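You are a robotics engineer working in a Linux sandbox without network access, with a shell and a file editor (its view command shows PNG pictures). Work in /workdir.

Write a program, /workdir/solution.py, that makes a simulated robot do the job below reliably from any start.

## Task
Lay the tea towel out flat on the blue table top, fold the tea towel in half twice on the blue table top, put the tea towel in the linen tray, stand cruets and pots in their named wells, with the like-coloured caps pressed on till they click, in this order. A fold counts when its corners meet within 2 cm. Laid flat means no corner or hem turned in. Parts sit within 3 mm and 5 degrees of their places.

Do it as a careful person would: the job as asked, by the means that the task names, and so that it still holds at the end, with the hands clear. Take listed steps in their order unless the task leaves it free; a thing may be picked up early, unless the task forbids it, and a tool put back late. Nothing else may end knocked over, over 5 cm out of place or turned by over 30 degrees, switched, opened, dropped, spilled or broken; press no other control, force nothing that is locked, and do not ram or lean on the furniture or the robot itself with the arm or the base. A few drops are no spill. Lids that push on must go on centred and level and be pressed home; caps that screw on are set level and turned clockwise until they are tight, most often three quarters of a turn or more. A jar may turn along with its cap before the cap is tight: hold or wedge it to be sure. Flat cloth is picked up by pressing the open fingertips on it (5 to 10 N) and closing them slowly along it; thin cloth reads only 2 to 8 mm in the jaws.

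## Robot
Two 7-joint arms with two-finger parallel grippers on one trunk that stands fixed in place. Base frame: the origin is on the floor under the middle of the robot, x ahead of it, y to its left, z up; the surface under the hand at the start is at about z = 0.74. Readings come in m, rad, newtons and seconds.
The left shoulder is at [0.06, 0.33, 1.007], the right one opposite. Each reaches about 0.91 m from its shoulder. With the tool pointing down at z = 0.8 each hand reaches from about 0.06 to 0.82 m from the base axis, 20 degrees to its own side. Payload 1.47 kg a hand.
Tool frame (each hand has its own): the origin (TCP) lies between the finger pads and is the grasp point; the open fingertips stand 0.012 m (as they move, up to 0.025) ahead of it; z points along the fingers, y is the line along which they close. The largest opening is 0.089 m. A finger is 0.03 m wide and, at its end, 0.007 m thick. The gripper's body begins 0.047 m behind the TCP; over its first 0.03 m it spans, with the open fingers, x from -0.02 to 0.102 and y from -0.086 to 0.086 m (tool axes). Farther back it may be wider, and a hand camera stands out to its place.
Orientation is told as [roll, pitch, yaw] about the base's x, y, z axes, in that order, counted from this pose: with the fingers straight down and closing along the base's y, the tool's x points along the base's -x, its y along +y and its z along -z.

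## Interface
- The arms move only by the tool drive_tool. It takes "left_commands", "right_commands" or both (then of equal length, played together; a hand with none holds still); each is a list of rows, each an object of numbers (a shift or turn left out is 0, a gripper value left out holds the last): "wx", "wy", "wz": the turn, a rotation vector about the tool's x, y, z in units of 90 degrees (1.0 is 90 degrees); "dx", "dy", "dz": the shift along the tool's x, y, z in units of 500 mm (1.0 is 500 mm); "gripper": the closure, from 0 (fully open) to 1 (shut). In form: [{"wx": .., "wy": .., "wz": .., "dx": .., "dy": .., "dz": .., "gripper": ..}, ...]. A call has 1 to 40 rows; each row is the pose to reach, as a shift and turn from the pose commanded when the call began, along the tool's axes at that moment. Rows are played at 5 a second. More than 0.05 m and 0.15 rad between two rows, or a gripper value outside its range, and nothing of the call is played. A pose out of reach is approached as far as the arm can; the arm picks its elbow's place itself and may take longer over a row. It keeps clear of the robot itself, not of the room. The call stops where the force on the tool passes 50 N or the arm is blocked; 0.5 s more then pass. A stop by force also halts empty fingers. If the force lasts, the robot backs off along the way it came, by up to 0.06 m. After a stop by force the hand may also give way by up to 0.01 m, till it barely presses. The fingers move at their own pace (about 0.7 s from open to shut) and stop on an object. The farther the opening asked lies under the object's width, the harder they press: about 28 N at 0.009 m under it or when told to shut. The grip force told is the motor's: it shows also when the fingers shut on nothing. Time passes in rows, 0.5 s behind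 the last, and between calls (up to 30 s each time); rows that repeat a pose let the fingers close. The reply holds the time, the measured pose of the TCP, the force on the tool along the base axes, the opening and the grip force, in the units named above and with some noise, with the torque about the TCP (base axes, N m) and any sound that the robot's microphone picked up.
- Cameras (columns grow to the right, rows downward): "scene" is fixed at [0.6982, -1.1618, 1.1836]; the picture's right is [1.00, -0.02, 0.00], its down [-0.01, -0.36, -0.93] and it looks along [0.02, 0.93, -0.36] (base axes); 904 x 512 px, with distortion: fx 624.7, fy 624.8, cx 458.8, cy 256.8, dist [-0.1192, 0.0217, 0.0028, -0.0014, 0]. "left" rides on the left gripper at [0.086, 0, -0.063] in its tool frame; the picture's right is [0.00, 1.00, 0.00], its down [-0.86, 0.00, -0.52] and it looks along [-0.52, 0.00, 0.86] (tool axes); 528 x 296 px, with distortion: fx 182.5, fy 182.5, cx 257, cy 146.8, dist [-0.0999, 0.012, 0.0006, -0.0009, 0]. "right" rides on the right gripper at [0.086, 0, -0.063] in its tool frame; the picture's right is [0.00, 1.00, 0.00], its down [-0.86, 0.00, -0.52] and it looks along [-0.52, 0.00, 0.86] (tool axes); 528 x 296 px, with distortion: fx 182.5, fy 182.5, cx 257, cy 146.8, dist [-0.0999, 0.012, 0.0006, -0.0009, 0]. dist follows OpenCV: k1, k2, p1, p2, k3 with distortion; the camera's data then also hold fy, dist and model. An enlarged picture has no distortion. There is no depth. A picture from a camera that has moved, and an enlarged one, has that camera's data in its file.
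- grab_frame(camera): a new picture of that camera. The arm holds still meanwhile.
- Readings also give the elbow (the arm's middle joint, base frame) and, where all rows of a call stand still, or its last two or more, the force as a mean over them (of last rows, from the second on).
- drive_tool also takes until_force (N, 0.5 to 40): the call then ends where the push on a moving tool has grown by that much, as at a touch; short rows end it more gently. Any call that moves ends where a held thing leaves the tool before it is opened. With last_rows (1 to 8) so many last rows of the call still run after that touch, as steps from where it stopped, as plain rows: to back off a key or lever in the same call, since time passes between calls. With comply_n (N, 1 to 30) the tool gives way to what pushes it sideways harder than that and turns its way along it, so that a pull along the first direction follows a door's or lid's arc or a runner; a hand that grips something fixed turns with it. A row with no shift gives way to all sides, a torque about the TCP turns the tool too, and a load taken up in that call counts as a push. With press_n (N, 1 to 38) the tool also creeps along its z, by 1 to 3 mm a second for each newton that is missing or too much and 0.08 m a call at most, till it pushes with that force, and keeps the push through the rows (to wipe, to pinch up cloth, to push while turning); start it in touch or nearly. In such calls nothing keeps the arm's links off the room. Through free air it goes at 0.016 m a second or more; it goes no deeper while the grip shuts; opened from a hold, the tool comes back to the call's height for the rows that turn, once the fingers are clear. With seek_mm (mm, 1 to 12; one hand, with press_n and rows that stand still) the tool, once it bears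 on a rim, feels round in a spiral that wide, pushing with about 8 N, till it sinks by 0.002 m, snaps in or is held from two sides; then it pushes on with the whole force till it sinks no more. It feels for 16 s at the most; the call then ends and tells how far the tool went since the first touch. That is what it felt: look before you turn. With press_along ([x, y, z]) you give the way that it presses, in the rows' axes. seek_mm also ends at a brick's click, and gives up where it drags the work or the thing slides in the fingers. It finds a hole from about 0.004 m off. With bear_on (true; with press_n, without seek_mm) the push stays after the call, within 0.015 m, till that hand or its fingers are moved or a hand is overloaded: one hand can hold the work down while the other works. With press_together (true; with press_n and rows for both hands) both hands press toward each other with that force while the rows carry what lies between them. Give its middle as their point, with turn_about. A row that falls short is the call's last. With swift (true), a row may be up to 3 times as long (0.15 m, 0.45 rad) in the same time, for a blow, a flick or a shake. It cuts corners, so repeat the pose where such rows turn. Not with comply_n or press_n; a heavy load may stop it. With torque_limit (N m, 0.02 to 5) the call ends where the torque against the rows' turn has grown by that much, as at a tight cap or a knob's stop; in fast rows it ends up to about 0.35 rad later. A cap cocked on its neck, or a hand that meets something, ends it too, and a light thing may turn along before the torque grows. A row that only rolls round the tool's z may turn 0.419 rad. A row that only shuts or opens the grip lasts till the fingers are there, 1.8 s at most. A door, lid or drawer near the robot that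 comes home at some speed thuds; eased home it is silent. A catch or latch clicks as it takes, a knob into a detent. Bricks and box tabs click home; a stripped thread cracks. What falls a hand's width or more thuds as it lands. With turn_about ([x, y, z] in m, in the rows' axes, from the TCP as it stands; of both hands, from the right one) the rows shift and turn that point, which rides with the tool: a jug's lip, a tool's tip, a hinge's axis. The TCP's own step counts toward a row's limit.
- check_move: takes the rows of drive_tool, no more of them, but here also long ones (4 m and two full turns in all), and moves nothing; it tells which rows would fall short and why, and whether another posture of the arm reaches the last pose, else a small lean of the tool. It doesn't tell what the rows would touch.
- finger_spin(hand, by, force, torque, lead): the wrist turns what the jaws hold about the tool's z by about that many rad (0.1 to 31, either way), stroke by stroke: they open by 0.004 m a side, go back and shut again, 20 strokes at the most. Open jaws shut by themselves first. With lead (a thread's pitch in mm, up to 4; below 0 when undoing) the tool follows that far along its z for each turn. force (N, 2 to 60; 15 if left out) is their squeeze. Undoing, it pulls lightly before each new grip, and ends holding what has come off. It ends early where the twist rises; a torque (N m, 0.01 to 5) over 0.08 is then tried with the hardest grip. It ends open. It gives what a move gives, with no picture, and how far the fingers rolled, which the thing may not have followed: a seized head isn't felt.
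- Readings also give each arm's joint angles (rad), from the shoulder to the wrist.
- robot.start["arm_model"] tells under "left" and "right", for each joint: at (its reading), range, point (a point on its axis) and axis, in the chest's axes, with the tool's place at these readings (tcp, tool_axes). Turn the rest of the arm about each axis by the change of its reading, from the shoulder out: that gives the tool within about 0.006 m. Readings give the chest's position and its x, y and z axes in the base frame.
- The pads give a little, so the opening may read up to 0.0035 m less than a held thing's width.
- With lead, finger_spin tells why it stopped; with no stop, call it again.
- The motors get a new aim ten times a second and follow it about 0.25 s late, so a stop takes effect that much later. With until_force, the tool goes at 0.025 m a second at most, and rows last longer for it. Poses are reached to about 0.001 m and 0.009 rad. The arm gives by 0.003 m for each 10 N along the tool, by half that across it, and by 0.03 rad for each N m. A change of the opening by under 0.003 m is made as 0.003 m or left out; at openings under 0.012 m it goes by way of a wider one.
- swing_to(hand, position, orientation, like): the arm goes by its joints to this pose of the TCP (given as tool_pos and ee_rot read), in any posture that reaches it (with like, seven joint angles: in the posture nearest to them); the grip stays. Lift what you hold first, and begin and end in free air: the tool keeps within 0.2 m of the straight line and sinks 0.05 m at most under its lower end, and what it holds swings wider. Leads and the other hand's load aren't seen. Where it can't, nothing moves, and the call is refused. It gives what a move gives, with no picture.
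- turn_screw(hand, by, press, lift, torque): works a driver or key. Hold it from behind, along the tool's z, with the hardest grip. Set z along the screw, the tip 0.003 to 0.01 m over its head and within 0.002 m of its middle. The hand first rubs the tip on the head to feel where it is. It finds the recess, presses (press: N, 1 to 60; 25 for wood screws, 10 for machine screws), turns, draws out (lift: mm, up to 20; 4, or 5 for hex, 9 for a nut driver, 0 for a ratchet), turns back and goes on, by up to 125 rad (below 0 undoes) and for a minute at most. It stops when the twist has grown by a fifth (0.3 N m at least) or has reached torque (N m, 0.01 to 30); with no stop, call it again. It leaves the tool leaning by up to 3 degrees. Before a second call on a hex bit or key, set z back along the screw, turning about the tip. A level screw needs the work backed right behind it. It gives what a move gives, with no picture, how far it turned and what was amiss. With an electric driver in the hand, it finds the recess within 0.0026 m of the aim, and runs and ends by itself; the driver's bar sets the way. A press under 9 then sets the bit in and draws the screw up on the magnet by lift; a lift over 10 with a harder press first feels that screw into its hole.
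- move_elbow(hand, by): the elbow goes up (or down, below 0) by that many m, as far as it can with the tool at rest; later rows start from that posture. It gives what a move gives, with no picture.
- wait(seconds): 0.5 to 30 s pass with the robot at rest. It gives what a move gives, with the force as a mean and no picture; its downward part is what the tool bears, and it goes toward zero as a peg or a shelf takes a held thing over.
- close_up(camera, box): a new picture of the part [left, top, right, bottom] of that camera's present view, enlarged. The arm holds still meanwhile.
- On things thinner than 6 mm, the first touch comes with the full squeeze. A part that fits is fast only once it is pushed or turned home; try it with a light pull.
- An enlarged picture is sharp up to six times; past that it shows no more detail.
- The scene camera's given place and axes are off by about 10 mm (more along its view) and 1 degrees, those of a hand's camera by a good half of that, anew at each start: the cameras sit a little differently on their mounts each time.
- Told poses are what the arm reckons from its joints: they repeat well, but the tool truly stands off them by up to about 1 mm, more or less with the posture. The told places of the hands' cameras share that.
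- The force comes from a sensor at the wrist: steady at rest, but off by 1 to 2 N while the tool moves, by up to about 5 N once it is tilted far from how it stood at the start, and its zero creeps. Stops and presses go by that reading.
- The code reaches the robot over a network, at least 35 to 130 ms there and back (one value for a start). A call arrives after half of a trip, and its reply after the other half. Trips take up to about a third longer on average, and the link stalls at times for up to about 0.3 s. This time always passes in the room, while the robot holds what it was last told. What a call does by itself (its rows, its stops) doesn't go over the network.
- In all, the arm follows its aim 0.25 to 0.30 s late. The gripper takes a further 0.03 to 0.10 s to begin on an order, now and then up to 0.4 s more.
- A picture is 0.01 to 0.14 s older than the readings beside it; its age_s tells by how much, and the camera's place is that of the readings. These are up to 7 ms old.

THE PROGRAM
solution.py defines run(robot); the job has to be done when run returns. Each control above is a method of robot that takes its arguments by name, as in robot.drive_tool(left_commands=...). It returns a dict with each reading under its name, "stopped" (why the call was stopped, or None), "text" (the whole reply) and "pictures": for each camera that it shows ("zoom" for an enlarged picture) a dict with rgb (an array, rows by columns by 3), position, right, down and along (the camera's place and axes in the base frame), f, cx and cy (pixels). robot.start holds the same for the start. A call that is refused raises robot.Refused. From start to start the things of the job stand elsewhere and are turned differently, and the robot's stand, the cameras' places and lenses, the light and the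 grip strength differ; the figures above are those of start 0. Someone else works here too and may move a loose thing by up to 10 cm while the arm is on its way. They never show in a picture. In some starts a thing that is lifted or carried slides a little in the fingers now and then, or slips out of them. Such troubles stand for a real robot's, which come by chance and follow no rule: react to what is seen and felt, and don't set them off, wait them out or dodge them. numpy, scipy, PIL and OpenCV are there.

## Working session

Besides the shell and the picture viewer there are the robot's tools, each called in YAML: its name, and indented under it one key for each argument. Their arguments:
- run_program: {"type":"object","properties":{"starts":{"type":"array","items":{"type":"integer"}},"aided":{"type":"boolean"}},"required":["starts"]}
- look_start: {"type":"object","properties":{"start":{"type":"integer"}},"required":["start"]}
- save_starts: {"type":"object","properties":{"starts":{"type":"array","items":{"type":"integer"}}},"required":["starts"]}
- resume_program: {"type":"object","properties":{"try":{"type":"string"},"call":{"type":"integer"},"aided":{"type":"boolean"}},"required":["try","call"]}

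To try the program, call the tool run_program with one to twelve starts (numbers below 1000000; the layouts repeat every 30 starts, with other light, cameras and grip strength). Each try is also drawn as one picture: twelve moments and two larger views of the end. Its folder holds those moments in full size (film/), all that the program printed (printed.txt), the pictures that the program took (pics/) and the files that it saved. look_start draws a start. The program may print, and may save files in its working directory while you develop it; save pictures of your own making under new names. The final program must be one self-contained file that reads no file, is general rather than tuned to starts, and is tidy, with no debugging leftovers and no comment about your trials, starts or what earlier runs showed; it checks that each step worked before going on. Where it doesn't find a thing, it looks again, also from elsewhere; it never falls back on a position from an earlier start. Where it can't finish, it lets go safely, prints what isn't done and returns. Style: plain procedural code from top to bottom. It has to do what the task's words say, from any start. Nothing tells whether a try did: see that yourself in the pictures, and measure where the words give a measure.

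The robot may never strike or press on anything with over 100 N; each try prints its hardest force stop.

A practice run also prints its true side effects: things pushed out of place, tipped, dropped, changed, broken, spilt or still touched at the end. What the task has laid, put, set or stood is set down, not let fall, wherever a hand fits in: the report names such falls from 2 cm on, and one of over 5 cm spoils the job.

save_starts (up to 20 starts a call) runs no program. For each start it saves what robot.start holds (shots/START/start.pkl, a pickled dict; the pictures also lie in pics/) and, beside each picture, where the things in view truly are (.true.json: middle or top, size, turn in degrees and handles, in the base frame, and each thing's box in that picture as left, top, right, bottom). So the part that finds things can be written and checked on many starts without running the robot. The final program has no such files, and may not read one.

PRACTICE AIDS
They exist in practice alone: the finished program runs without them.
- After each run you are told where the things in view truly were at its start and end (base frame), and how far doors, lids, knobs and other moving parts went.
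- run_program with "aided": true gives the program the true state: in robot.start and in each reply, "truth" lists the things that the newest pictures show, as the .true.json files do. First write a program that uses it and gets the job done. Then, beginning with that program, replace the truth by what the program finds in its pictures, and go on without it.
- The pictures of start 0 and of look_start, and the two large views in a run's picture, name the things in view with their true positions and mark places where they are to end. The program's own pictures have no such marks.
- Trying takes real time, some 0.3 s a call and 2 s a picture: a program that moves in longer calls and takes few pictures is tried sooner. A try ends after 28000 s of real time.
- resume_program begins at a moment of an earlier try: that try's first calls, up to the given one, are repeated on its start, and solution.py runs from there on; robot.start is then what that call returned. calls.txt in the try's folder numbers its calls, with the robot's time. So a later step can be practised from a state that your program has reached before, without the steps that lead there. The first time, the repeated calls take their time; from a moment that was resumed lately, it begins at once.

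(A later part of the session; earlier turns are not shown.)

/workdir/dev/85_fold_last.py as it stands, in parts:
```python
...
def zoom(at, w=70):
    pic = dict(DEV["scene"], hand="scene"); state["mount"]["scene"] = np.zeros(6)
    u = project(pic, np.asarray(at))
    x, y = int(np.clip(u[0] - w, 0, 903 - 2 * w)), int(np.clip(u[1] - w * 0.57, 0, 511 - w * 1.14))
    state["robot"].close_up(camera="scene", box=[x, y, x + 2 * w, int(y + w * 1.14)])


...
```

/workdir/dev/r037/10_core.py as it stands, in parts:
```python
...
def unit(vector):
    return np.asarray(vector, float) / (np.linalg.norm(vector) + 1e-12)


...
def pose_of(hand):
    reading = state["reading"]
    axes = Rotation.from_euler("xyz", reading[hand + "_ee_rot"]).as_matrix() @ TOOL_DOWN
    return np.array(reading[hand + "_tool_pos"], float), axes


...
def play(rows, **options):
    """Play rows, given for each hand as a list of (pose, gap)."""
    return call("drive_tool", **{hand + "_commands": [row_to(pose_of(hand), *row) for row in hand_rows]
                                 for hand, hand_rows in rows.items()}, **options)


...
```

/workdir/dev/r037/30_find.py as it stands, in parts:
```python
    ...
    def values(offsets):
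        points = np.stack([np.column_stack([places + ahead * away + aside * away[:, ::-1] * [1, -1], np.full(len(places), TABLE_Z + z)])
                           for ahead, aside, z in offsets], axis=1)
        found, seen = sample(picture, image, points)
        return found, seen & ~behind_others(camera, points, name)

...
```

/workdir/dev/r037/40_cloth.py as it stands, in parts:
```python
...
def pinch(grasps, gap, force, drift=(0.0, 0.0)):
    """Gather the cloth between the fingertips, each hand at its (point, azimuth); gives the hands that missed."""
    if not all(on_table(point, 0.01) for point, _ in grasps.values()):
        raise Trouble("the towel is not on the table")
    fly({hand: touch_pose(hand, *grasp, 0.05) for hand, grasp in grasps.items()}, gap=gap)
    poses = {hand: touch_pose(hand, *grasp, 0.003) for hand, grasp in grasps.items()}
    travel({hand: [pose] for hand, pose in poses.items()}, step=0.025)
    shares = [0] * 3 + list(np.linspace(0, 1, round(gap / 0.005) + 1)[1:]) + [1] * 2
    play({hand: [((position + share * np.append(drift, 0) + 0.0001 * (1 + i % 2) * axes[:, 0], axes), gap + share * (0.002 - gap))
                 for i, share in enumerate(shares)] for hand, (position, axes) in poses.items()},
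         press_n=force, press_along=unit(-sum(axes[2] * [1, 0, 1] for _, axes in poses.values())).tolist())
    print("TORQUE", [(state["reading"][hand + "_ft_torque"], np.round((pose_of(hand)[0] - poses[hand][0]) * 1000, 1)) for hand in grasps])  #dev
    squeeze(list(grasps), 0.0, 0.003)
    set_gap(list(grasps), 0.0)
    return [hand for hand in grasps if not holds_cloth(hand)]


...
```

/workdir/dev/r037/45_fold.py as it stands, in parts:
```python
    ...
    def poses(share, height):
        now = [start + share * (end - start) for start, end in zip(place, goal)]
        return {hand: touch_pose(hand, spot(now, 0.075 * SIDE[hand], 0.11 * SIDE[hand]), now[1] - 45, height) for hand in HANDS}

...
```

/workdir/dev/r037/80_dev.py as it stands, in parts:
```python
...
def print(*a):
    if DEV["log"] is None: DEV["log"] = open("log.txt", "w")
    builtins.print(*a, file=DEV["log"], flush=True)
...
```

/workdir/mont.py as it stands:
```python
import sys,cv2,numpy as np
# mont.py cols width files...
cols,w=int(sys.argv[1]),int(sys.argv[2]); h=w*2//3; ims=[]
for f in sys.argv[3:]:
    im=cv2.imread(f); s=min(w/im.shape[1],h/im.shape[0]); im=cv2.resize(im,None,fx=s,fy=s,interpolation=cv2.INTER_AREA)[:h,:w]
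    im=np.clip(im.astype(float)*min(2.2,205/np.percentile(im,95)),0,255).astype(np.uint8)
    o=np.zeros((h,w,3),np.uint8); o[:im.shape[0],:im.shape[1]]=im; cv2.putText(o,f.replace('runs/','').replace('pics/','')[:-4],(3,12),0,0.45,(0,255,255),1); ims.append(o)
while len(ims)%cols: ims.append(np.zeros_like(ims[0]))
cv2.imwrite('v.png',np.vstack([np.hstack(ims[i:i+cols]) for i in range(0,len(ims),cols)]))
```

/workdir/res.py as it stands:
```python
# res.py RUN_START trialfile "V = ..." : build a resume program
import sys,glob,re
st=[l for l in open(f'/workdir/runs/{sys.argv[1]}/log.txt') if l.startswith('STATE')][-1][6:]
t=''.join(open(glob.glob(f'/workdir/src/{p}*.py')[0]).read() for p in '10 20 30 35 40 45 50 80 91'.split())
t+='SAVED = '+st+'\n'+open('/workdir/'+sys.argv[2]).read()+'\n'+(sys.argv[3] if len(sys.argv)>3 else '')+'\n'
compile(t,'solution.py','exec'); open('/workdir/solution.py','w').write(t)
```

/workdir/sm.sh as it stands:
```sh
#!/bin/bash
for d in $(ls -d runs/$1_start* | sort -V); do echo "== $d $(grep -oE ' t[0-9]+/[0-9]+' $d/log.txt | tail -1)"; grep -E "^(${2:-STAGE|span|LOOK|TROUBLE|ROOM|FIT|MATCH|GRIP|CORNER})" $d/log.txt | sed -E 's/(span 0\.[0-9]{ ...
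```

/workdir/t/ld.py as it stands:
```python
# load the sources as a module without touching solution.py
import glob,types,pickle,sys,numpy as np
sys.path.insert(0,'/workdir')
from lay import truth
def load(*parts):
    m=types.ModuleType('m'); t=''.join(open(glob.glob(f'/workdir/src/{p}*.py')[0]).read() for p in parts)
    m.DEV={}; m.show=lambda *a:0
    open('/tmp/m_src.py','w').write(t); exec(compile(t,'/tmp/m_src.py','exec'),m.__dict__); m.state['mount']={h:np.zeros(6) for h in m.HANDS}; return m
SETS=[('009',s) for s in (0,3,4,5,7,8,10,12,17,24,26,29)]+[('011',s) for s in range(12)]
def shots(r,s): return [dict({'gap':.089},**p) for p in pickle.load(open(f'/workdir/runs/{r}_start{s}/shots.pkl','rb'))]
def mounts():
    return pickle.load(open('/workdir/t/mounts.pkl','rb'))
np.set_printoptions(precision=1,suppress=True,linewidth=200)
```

```bash
cd /workdir && cat > rs.sh <<'EOF'
#!/bin/bash
# rs.sh runs... : short summary + side pictures of resumed fold trials
F=""
for r in "$@"; do d=$(ls -d runs/${r}_start* | head -1); grep -E "VARIANT|pinch<|slide_jaws|GRIP|MATCH|TROUBLE|open_ahead<" $d/log.txt | grep -v "fly<\|rise<" | sed -E 's/<[a-z_]+//; s/ t[0-9]+\/[0-9]+//; s/ F\[[^]]*\]//g' | cut -c1-200; F="$F $(ls $d/pics/*zoom.png | tail -${N:-2} | tr '\n' ' ')"; done
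python3 mont.py ${C:-4} ${W:-480} $F
EOF
chmod +x rs.sh; C=2 W=700 ./rs.sh 039 040 041
```

```text
VARIANT {'off': 0.0, 'gap': 0.066, 'force': 16}
6 pinch L[518,85,769] g65.6/0 R[512,-79,768] g66.0/0 C[[314,-118,1],[-4,-106,2],[-5,-108,4],[310,-121,4]] o0.50
7 pinch L[521,84,767] g4.4/12 R[513,-76,767] g8.3/27 C[[275,-126,1],[26,-107,2],[26,-110,4],[270,-127,5]] o0.40
GRIP [0.0041, 0.0083]
14 open_ahead L[555,77,777] g60.4/0 R[555,-78,778] g59.7/0 C[[38,-129,1],[49,-130,6],[51,-134,7],[55,-132,1]] o0.26
MATCH [[-17, 3], [-3, 4]] max 17
VARIANT {'off': 0.0, 'gap': 0.058, 'force': 16}
6 pinch L[518,84,769] g57.6/0 R[511,-79,769] g58.0/0 C[[314,-118,1],[-4,-106,2],[-5,-108,4],[310,-121,4]] o0.50
7 pinch L[522,84,766] g42.0/0 R[514,-76,766] g44.4/0 STOP stopped in row 6 (right hand): the held thing left the tool; the commanded pose is now the C[[307,-121,1],[7,-107,2],[6,-109,4],[302,-124,4]] 
GRIP [0.006, 0.0036]
14 open_ahead L[556,79,778] g60.0/0 R[555,-78,777] g59.7/0 C[[13,-120,2],[11,-116,6],[13,-123,7],[24,-124,1]] o0.26
MATCH [[-11, 4], [-2, 7]] max 15
VARIANT {'off': 0.0, 'gap': 0.088, 'force': 14}
6 pinch L[517,85,768] g88.7/0 R[511,-79,768] g88.1/0 C[[314,-118,1],[-4,-106,2],[-5,-108,4],[310,-121,4]] o0.50
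7 pinch L[521,84,767] g5.6/14 R[514,-76,769] g8.8/13 C[[290,-117,1],[39,-111,2],[38,-113,4],[284,-120,4]] o0.40
GRIP [0.0048, 0.008]
14 open_ahead L[555,80,778] g60.0/0 R[555,-78,777] g60.0/0 C[[22,-119,1],[49,-130,4],[46,-132,6],[44,-127,1]] o0.26
MATCH [[-22, 8], [3, 2]] max 29
```

View /workdir/v.png

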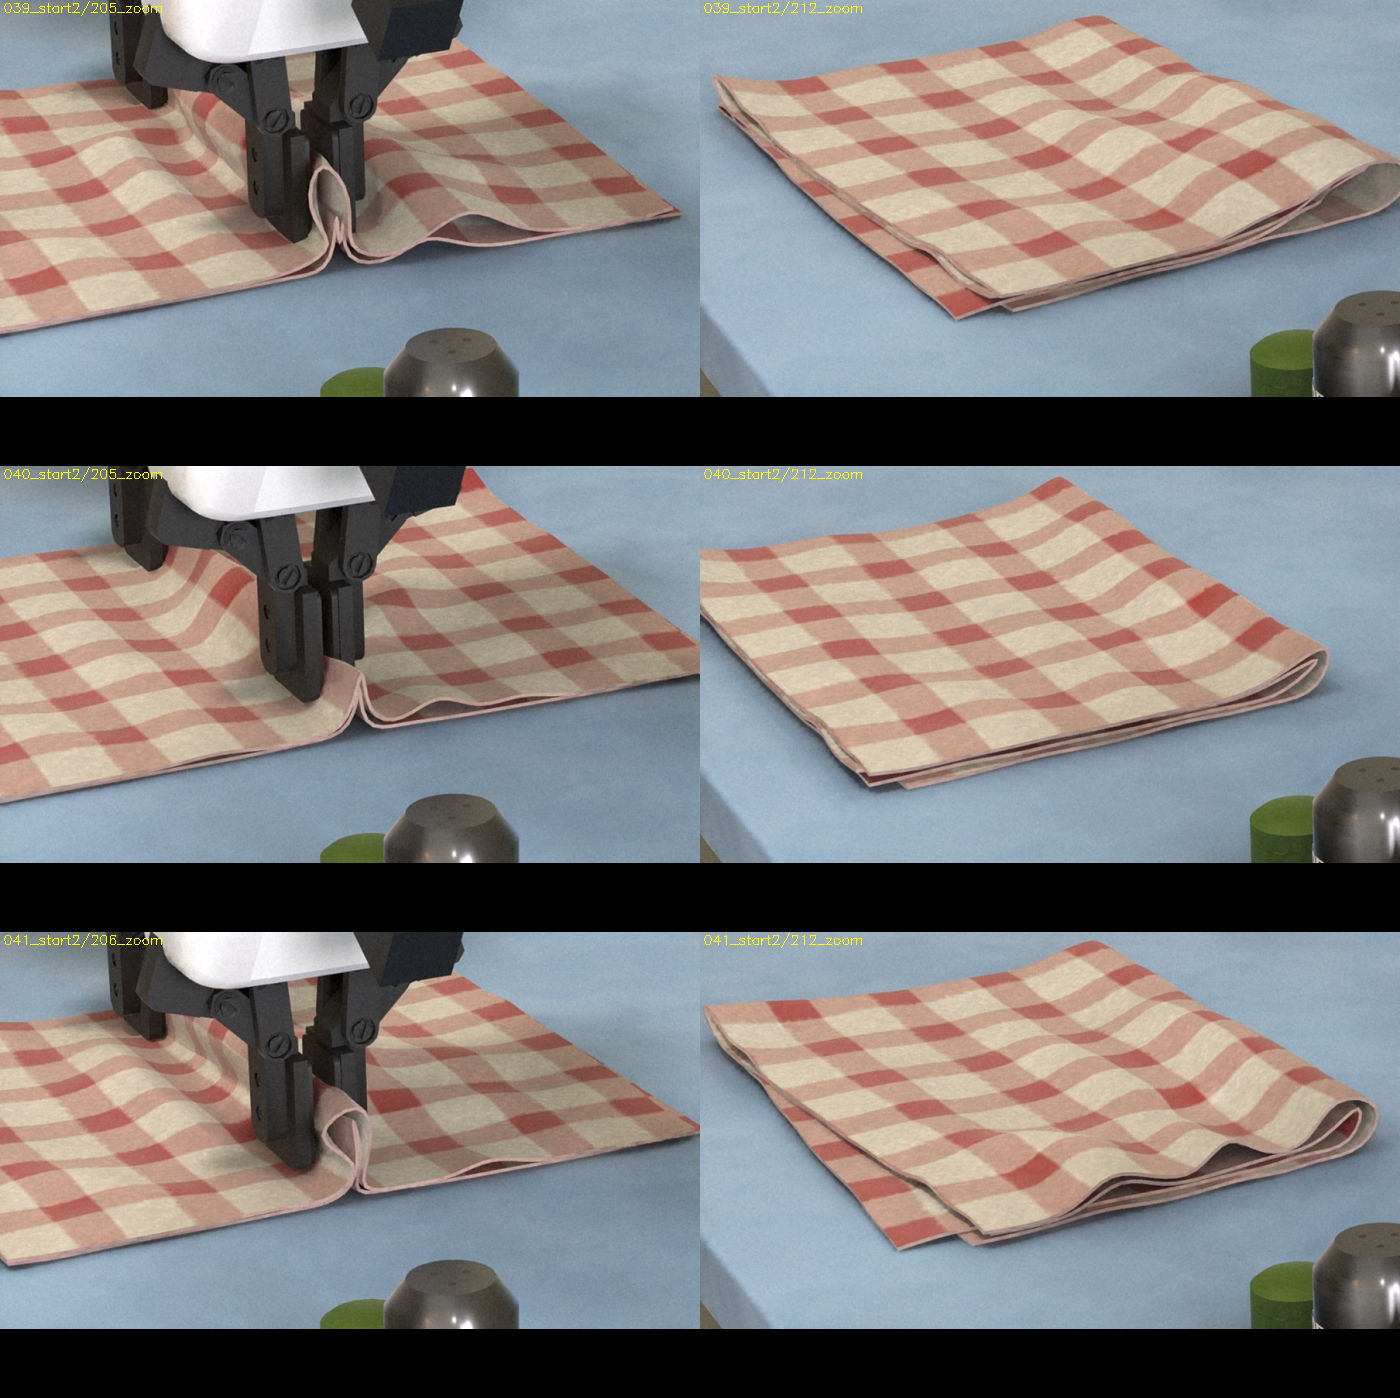

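```bash
cd /workdir && sed -n '1,12p' <(grep -E "^(7|8|9) " runs/040_start2/log.txt | cut -c1-330); python3 - <<'EOF'
import re
p='/workdir/src/40_cloth.py'; s=open(p).read()
old=s[s.index("    shares = [0] * 3 + list(np.linspace(0, 1, round(gap / 0.005)"):s.index('    print("TORQUE"')]
new='''    shares = [0] * 3 + list(np.linspace(0, 1, round(gap / 0.005) + 1)[1:]) + [1] * 2
    for _ in range(3):
        reply = play({hand: [((np.append(position[:2] + share * np.array(drift), pose_of(hand)[0][2]) + 0.0001 * (1 + i % 2) * axes[:, 0], axes),
                              gap + share * (0.002 - gap)) for i, share in enumerate(shares)] for hand, (position, axes) in poses.items()},
                     press_n=force, press_along=unit(-sum(axes[2] * [1, 0, 1] for _, axes in poses.values())).tolist())
        if not reply["stopped"]:
            break
        shares = [share for share in shares if share == 1 or gap + share * (0.002 - gap) < min(map(gap_of, grasps))]
'''
s=s.replace(old,new); open(p,'w').write(s)
EOF
python3 res.py 037_start2 t/f2.py 'V = dict(off=0.0, gap=0.044, force=20)'
```

```text
7 pinch<trial t318/31 L[522,84,766] F[-1,0,3] g42.0/0 R[514,-76,766] F[0,0,1] g44.4/0 STOP stopped in row 6 (right hand): the held thing left the tool; the commanded pose is now the C[[307,-121,1],[7,-107,2],[6,-109,4],[302,-124,4]] o0.48
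8 squeeze<pinch t324/78 L[522,84,768] F[0,0,0] g6.0/7 R[514,-76,770] F[-1,0,2] g3.6/28 C[[297,-123,1],[14,-109,2],[13,-111,4],[292,-126,4]] o0.46
9 set_gap<pinch t325/87 L[522,84,768] F[0,0,0] g6.0/8 R[514,-76,770] F[0,0,2] g3.6/28 C[[297,-123,1],[14,-109,2],[13,-111,4],[292,-126,4]] o0.46
```

resume_program:
  try: "037_start2"
  call: 159
  aided: true

```text
start 2: the program ran to its end; ended at 335 s after 16 calls; force stops 0; side effects: none; picture: runs/042_start2/film.png
truly, at the start (base frame, m): tea towel middle [0.581, -0.034, 0.762], its own corners [[0.698, -0.042, 0.741], [0.631, 0.011, 0.741], [0.455, -0.114, 0.741], [0.541, -0.016, 0.796]], 19% lying open; blue table top top [0.68, 0.0, 0.74], turned 90.0 degrees; linen tray top [0.63, 0.384, 0.745], turned 176.0 degrees; wooden cruet stand middle [0.738, -0.421, 0.752], turned 144.0 degrees; oil cruet middle [0.618, -0.153, 0.791], turned -157.0 degrees; vinegar cruet middle [0.442, -0.494, 0.791], turned 171.0 degrees; salt pot middle [0.415, -0.425, 0.77], turned 157.0 degrees; pepper pot middle [0.45, -0.314, 0.77], turned -113.0 degrees; green cruet cap middle [0.458, -0.241, 0.75], turned -139.0 degrees; purple cruet cap middle [0.523, -0.406, 0.75], turned 154.0 degrees; red thumb nut middle [0.47, -0.64, 0.748], turned 90.0 degrees; red thumb nut middle [0.56, -0.64, 0.748], turned 90.0 degrees; silver trough middle [0.45, -0.703, 0.748], turned -90.0 degrees; linen tray middle [0.63, 0.384, 0.765], turned 176.0 degrees
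truly, at the end (base frame, m): tea towel middle [0.446, -0.007, 0.746], its own corners [[0.35, -0.108, 0.741], [0.379, -0.103, 0.745], [0.382, -0.131, 0.741], [0.379, -0.118, 0.741]], 27% lying open; blue table top top [0.68, 0.0, 0.74], turned 90.0 degrees; linen tray top [0.63, 0.384, 0.745], turned 176.0 degrees; wooden cruet stand middle [0.738, -0.421, 0.752], turned 144.0 degrees; oil cruet middle [0.621, -0.32, 0.791], turned -172.0 degrees; vinegar cruet middle [0.442, -0.494, 0.791], turned 171.0 degrees; salt pot middle [0.415, -0.425, 0.77], turned 157.0 degrees; pepper pot middle [0.45, -0.314, 0.77], turned -113.0 degrees; green cruet cap middle [0.458, -0.241, 0.75], turned -139.0 degrees; purple cruet cap middle [0.523, -0.406, 0.75], turned 154.0 degrees; linen tray middle [0.63, 0.384, 0.765], turned 176.0 degrees
```

```bash
cd /workdir && python3 res.py 037_start2 t/f2.py 'V = dict(off=0.0, gap=0.051, force=16)'
```

```text
(no output)
```

resume_program:
  try: "037_start2"
  call: 159
  aided: true

```text
start 2: the program ran to its end; ended at 346 s after 16 calls; force stops 0; side effects: none; picture: runs/043_start2/film.png
truly, at the start (base frame, m): tea towel middle [0.581, -0.034, 0.762], its own corners [[0.698, -0.042, 0.741], [0.631, 0.011, 0.741], [0.455, -0.114, 0.741], [0.541, -0.016, 0.796]], 19% lying open; blue table top top [0.68, 0.0, 0.74], turned 90.0 degrees; linen tray top [0.63, 0.384, 0.745], turned 176.0 degrees; wooden cruet stand middle [0.738, -0.421, 0.752], turned 144.0 degrees; oil cruet middle [0.618, -0.153, 0.791], turned -157.0 degrees; vinegar cruet middle [0.442, -0.494, 0.791], turned 171.0 degrees; salt pot middle [0.415, -0.425, 0.77], turned 157.0 degrees; pepper pot middle [0.45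, -0.314, 0.77], turned -113.0 degrees; green cruet cap middle [0.458, -0.241, 0.75], turned -139.0 degrees; purple cruet cap middle [0.523, -0.406, 0.75], turned 154.0 degrees; red thumb nut middle [0.47, -0.64, 0.748], turned 90.0 degrees; red thumb nut middle [0.56, -0.64, 0.748], turned 90.0 degrees; silver trough middle [0.45, -0.703, 0.748], turned -90.0 degrees; linen tray middle [0.63, 0.384, 0.765], turned 176.0 degrees
truly, at the end (base frame, m): tea towel middle [0.446, -0.006, 0.744], its own corners [[0.369, -0.115, 0.743], [0.366, -0.116, 0.747], [0.378, -0.128, 0.744], [0.381, -0.122, 0.741]], 26% lying open; blue table top top [0.68, 0.0, 0.74], turned 90.0 degrees; linen tray top [0.63, 0.384, 0.745], turned 176.0 degrees; wooden cruet stand middle [0.738, -0.421, 0.752], turned 144.0 degrees; oil cruet middle [0.621, -0.32, 0.791], turned -172.0 degrees; vinegar cruet middle [0.442, -0.494, 0.791], turned 171.0 degrees; salt pot middle [0.415, -0.425, 0.77], turned 157.0 degrees; pepper pot middle [0.45, -0.314, 0.77], turned -113.0 degrees; green cruet cap middle [0.458, -0.241, 0.75], turned -139.0 degrees; purple cruet cap middle [0.523, -0.406, 0.75], turned 154.0 degrees; linen tray middle [0.63, 0.384, 0.765], turned 176.0 degrees
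```

```bash
cd /workdir; C=2 W=700 ./rs.sh 042 043
```

```text
VARIANT {'off': 0.0, 'gap': 0.044, 'force': 20}
6 pinch L[517,85,768] g43.5/0 R[510,-78,768] g43.5/0 C[[314,-118,1],[-4,-106,2],[-5,-108,4],[310,-121,4]] o0.50
7 pinch L[521,82,767] g4.8/14 R[516,-75,767] g3.6/6 C[[303,-118,1],[19,-111,3],[23,-116,3],[296,-121,4]] o0.45
GRIP [0.0044, 0.0027]
14 open_ahead L[556,78,778] g59.7/0 R[556,-76,778] g59.7/0 C[[-6,-108,1],[23,-103,5],[26,-131,1],[23,-118,1]] o0.27
MATCH [[-29, 10], [-3, 28]] max 39
VARIANT {'off': 0.0, 'gap': 0.051, 'force': 16}
6 pinch L[517,86,768] g50.8/0 R[511,-78,768] g50.8/0 C[[314,-118,1],[-4,-106,2],[-5,-108,4],[310,-121,4]] o0.50
7 pinch L[521,83,767] g5.3/15 R[516,-76,767] g7.7/7 C[[297,-119,1],[20,-110,3],[22,-115,4],[292,-122,4]] o0.45
GRIP [0.0044, 0.0068]
14 open_ahead L[555,79,777] g59.7/0 R[555,-76,777] g59.7/0 C[[13,-115,3],[10,-116,7],[22,-128,4],[25,-122,1]] o0.26
MATCH [[-12, 7], [-12, 12]] max 17
```

View /workdir/v.png

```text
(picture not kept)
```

```bash
cd /workdir; for i in 8 4 10; do sed -n '/STAGE tray/,/MATCH/p' runs/037_start$i/log.txt | sed -E 's/<[a-z_]+//; s/ t[0-9]+\/[0-9]+//; s/ E\[[^]]*\] J\[[^]]*\]//' | grep -v "^[0-9]* \(rest\|rise\)" | cut -c1-170; done; python3 tops.py 037 8,4,10 2 400; cp v.png m0.png; python3 mont.py 1 600 runs/037_start8/pics/357_zoom.png runs/037_start4/pics/211_zoom.png runs/037_start10/pics/254_zoom.png; python3 -c "
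import cv2,numpy as np
cv2.imwrite('v.png',np.hstack([cv2.imread('m0.png'),cv2.imread('v.png')]))"
```

```text
STAGE tray
303 fly L[418,174,816] F[1,0,0] g69.9/0 C[[38,-123,1],[37,-118,11],[30,-116,7],[32,-118,6]] o0.25
304 pinch L[419,175,767] F[1,0,0] g69.9/0 C[[38,-123,1],[37,-118,11],[30,-116,7],[32,-118,6]] o0.25
305 pinch L[423,140,768] F[2,4,14] g7.6/7 C[[40,-121,1],[41,-116,10],[33,-114,7],[35,-117,6]] o0.20
TORQUE [([0.07, 0.14, 0.0], array([  3.9, -35.2,  -0.4]))]
306 squeeze L[421,140,768] F[2,1,8] g7.1/7 C[[41,-122,1],[41,-117,10],[33,-115,7],[35,-118,6]] o0.20
307 set_gap L[421,140,768] F[2,1,8] g7.1/6 C[[41,-122,1],[41,-117,10],[33,-115,7],[35,-118,6]] o0.20
GRIP 0.0071
308 put_in_tray L[418,80,1036] F[1,0,0] g6.7/6 C[[55,-18,85],[50,-60,108],[43,-50,105],[54,-40,98]] o0.06
309 put_in_tray L[365,419,1039] F[1,0,0] g6.7/5 C[[64,371,88],[21,377,109],[29,381,107],[41,373,99]] o0.05
311 put_in_tray L[549,428,790] F[1,0,0] g6.7/6 C[[85,375,6],[63,366,14],[69,382,10],[76,386,10]] o0.20
312 open_ahead L[574,430,789] F[1,0,0] g49.6/0 C[[85,375,6],[63,366,14],[68,382,10],[75,386,9]] o0.22
314 fly L[412,345,1052] F[1,0,0] g49.6/0 C[[85,375,6],[63,366,14],[68,382,10],[75,386,9]] o0.22
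MATCH [[10, -11], [-5, -16]] max 24
STAGE tray
167 fly L[446,74,814] F[0,0,0] g70.0/0 C[[31,-130,1],[21,-117,12],[5,-115,2],[10,-123,1]] o0.27
168 pinch L[446,75,768] F[0,0,0] g70.0/0 C[[31,-130,1],[21,-117,12],[5,-115,2],[10,-123,1]] o0.27
169 pinch L[450,40,768] F[-1,4,15] g6.4/13 C[[31,-135,1],[22,-121,12],[5,-120,2],[9,-127,1]] o0.22
TORQUE [([0.03, 0.07, -0.01], array([  5. , -34.5,  -0.3]))]
170 squeeze L[450,40,768] F[0,2,9] g6.0/13 C[[31,-136,1],[22,-121,12],[5,-120,2],[9,-127,1]] o0.22
171 set_gap L[450,40,768] F[1,3,9] g6.0/13 C[[31,-136,1],[22,-121,12],[5,-120,2],[9,-127,1]] o0.22
GRIP 0.006
172 put_in_tray L[448,-23,1036] F[0,0,0] g6.0/12 C[[34,-31,73],[22,-70,117],[-2,-70,119],[0,-56,102]] o0.06
173 put_in_tray L[405,342,1040] F[0,0,0] g5.2/28 C[[55,392,76],[5,406,119],[9,434,121],[26,430,104]] o0.06
175 put_in_tray L[589,333,790] F[0,0,0] g5.2/28 C[[43,394,6],[73,412,22],[80,440,7],[65,432,6]] o0.23
176 open_ahead L[615,332,790] F[0,0,0] g49.6/0 C[[43,394,6],[73,412,22],[79,440,7],[65,431,6]] o0.25
178 fly L[452,257,1053] F[0,0,0] g49.6/0 C[[43,394,6],[73,412,22],[79,440,7],[65,431,6]] o0.25
MATCH [[-22, -37], [-6, -28]] max 58
STAGE tray
209 fly L[500,16,816] F[-1,0,0] g69.4/0 C[[-7,-100,1],[25,-114,7],[44,-127,4],[16,-113,1]] o0.28
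210 pinch L[499,19,768] F[-1,1,0] g69.4/0 C[[-7,-100,1],[25,-114,7],[44,-127,4],[16,-113,1]] o0.28
211 pinch L[503,-17,769] F[0,5,15] g9.3/13 C[[-16,-98,1],[15,-115,7],[32,-130,4],[5,-112,1]] o0.23
TORQUE [([0.03, -0.06, -0.02], array([  3.5, -35. ,   0.8]))]
212 squeeze L[501,-17,770] F[0,3,10] g6.1/22 C[[-17,-100,1],[14,-118,7],[31,-133,4],[4,-115,1]] o0.24
213 set_gap L[501,-17,770] F[1,4,10] g6.1/22 C[[-17,-100,1],[14,-118,7],[31,-133,4],[4,-115,1]] o0.24
GRIP 0.0061
214 put_in_tray L[493,-78,1033] F[-1,0,0] g5.8/21 C[[1,6,89],[19,-19,86],[26,-37,88],[36,3,64]] o0.06
215 put_in_tray L[507,278,1040] F[-1,0,0] g5.8/21 C[[93,427,94],[74,403,92],[66,391,95],[108,390,68]] o0.06
217 put_in_tray L[685,329,790] F[-1,0,0] g5.8/20 C[[92,428,6],[90,409,10],[89,397,13],[107,376,6]] o0.23
218 open_ahead L[709,336,790] F[0,1,0] g49.9/0 C[[92,428,6],[89,409,10],[89,397,13],[107,376,6]] o0.26
220 fly L[551,228,1054] F[0,1,-1] g49.9/0 C[[92,428,6],[89,409,10],[89,397,13],[107,376,6]] o0.26
MATCH [[-15, 52], [0, 12]] max 54
```

View /workdir/v.png

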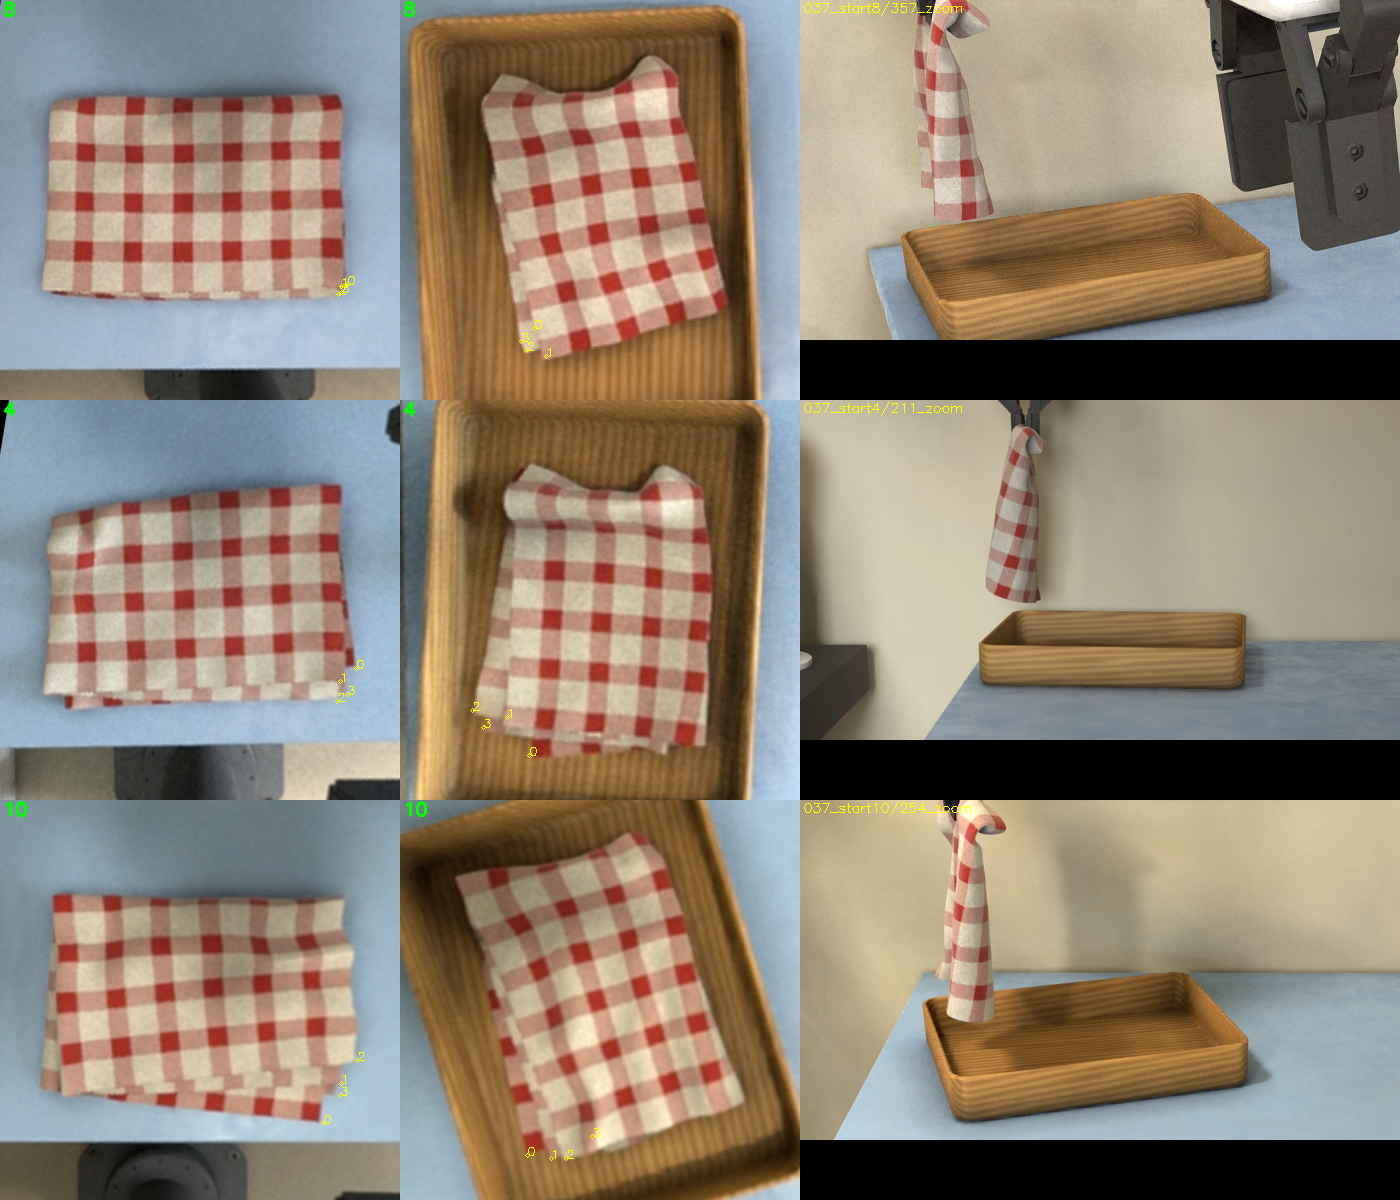

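```bash
cd /workdir && python3 - <<'EOF'
import json,glob,numpy as np,pickle
for s in range(30):
    try:
        j=json.load(open(glob.glob(f'shots/{s}/pics/*scene.json')[0])); t=json.load(open(glob.glob(f'shots/{s}/pics/*scene.true.json')[0]))
    except Exception as e: print(s,e); continue
    t=t if isinstance(t,list) else t.get('things',t)
    tb=[x for x in t if x['name']=='blue table top'][0]; tr=[x for x in t if x['name']=='linen tray'][0]
    print(s,np.round(j['position'],2),'table',tb.get('top') or tb.get('centre'),'tray',tr.get('top') or tr.get('centre'),tr.get('yaw',tr.get('turn')))
EOF
python3 mont.py 2 900 shots/5/pics/000_scene.png shots/8/pics/000_scene.png shots/6/pics/000_scene.png shots/4/pics/000_scene.png
```

```text
0 [ 0.7  -1.16  1.18] table [0.73, -0.05, 0.74] tray [0.635, 0.284, 0.745] -169.0
1 [ 0.78 -1.14  1.25] table [0.73, 0.05, 0.74] tray [0.691, 0.447, 0.745] 178.0
2 [ 0.12 -1.    1.13] table [0.68, 0.0, 0.74] tray [0.63, 0.384, 0.745] 176.0
3 [ 0.57 -1.06  1.31] table [0.73, 0.0, 0.74] tray [0.672, 0.352, 0.745] -157.0
4 [ 0.58 -1.2   1.09] table [0.68, -0.05, 0.74] tray [0.518, 0.336, 0.745] 176.0
5 [ 0.64 -1.05  1.25] table [0.58, 0.05, 0.74] tray [0.564, 0.334, 0.745] -156.0
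6 [ 0.54 -1.14  1.08] table [0.63, 0.1, 0.74] tray [0.504, 0.431, 0.745] 171.0
7 [-0.01 -0.82  1.22] table [0.78, 0.05, 0.74] tray [0.695, 0.412, 0.745] -174.0
8 [ 0.21 -0.94  1.23] table [0.63, 0.1, 0.74] tray [0.471, 0.424, 0.745] -178.0
9 [ 0.7  -1.13  1.31] table [0.73, -0.05, 0.74] tray [0.66, 0.258, 0.745] 167.0
10 [ 0.73 -1.01  1.32] table [0.73, 0.05, 0.74] tray [0.612, 0.305, 0.745] -162.0
11 [ 0.69 -1.43  1.34] table [0.73, 0.0, 0.74] tray [0.675, 0.37, 0.745] 174.0
12 [ 0.09 -1.42  1.23] table [0.68, -0.05, 0.74] tray [0.623, 0.226, 0.745] -155.0
13 [ 0.77 -1.09  1.23] table [0.73, 0.0, 0.74] tray [0.596, 0.387, 0.745] 179.0
14 [ 0.09 -0.77  1.33] table [0.68, 0.1, 0.74] tray [0.657, 0.488, 0.745] -178.0
15 [ 0.54 -1.19  1.25] table [0.68, -0.05, 0.74] tray [0.565, 0.278, 0.745] -155.0
16 [ 0.07 -1.01  1.09] table [0.68, 0.0, 0.74] tray [0.656, 0.33, 0.745] -159.0
17 [ 0.55 -1.44  1.45] table [0.73, -0.05, 0.74] tray [0.632, 0.266, 0.745] -178.0
18 [ 0.54 -1.14  1.26] table [0.63, -0.05, 0.74] tray [0.474, 0.238, 0.745] -177.0
19 [ 0.68 -1.13  1.29] table [0.63, -0.05, 0.74] tray [0.529, 0.239, 0.745] 158.0
20 [ 0.61 -1.07  1.08] table [0.58, 0.05, 0.74] tray [0.544, 0.336, 0.745] 165.0
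21 [ 0.21 -0.94  1.1 ] table [0.63, 0.1, 0.74] tray [0.6, 0.485, 0.745] -179.0
22 [ 0.6  -1.01  1.23] table [0.68, 0.1, 0.74] tray [0.659, 0.414, 0.745] 164.0
23 [ 0.35 -1.06  1.13] table [0.68, 0.05, 0.74] tray [0.667, 0.317, 0.745] 163.0Traceback (most recent call last):
  File "<stdin>", line 7, in <module>
IndexError: list index out of range
```

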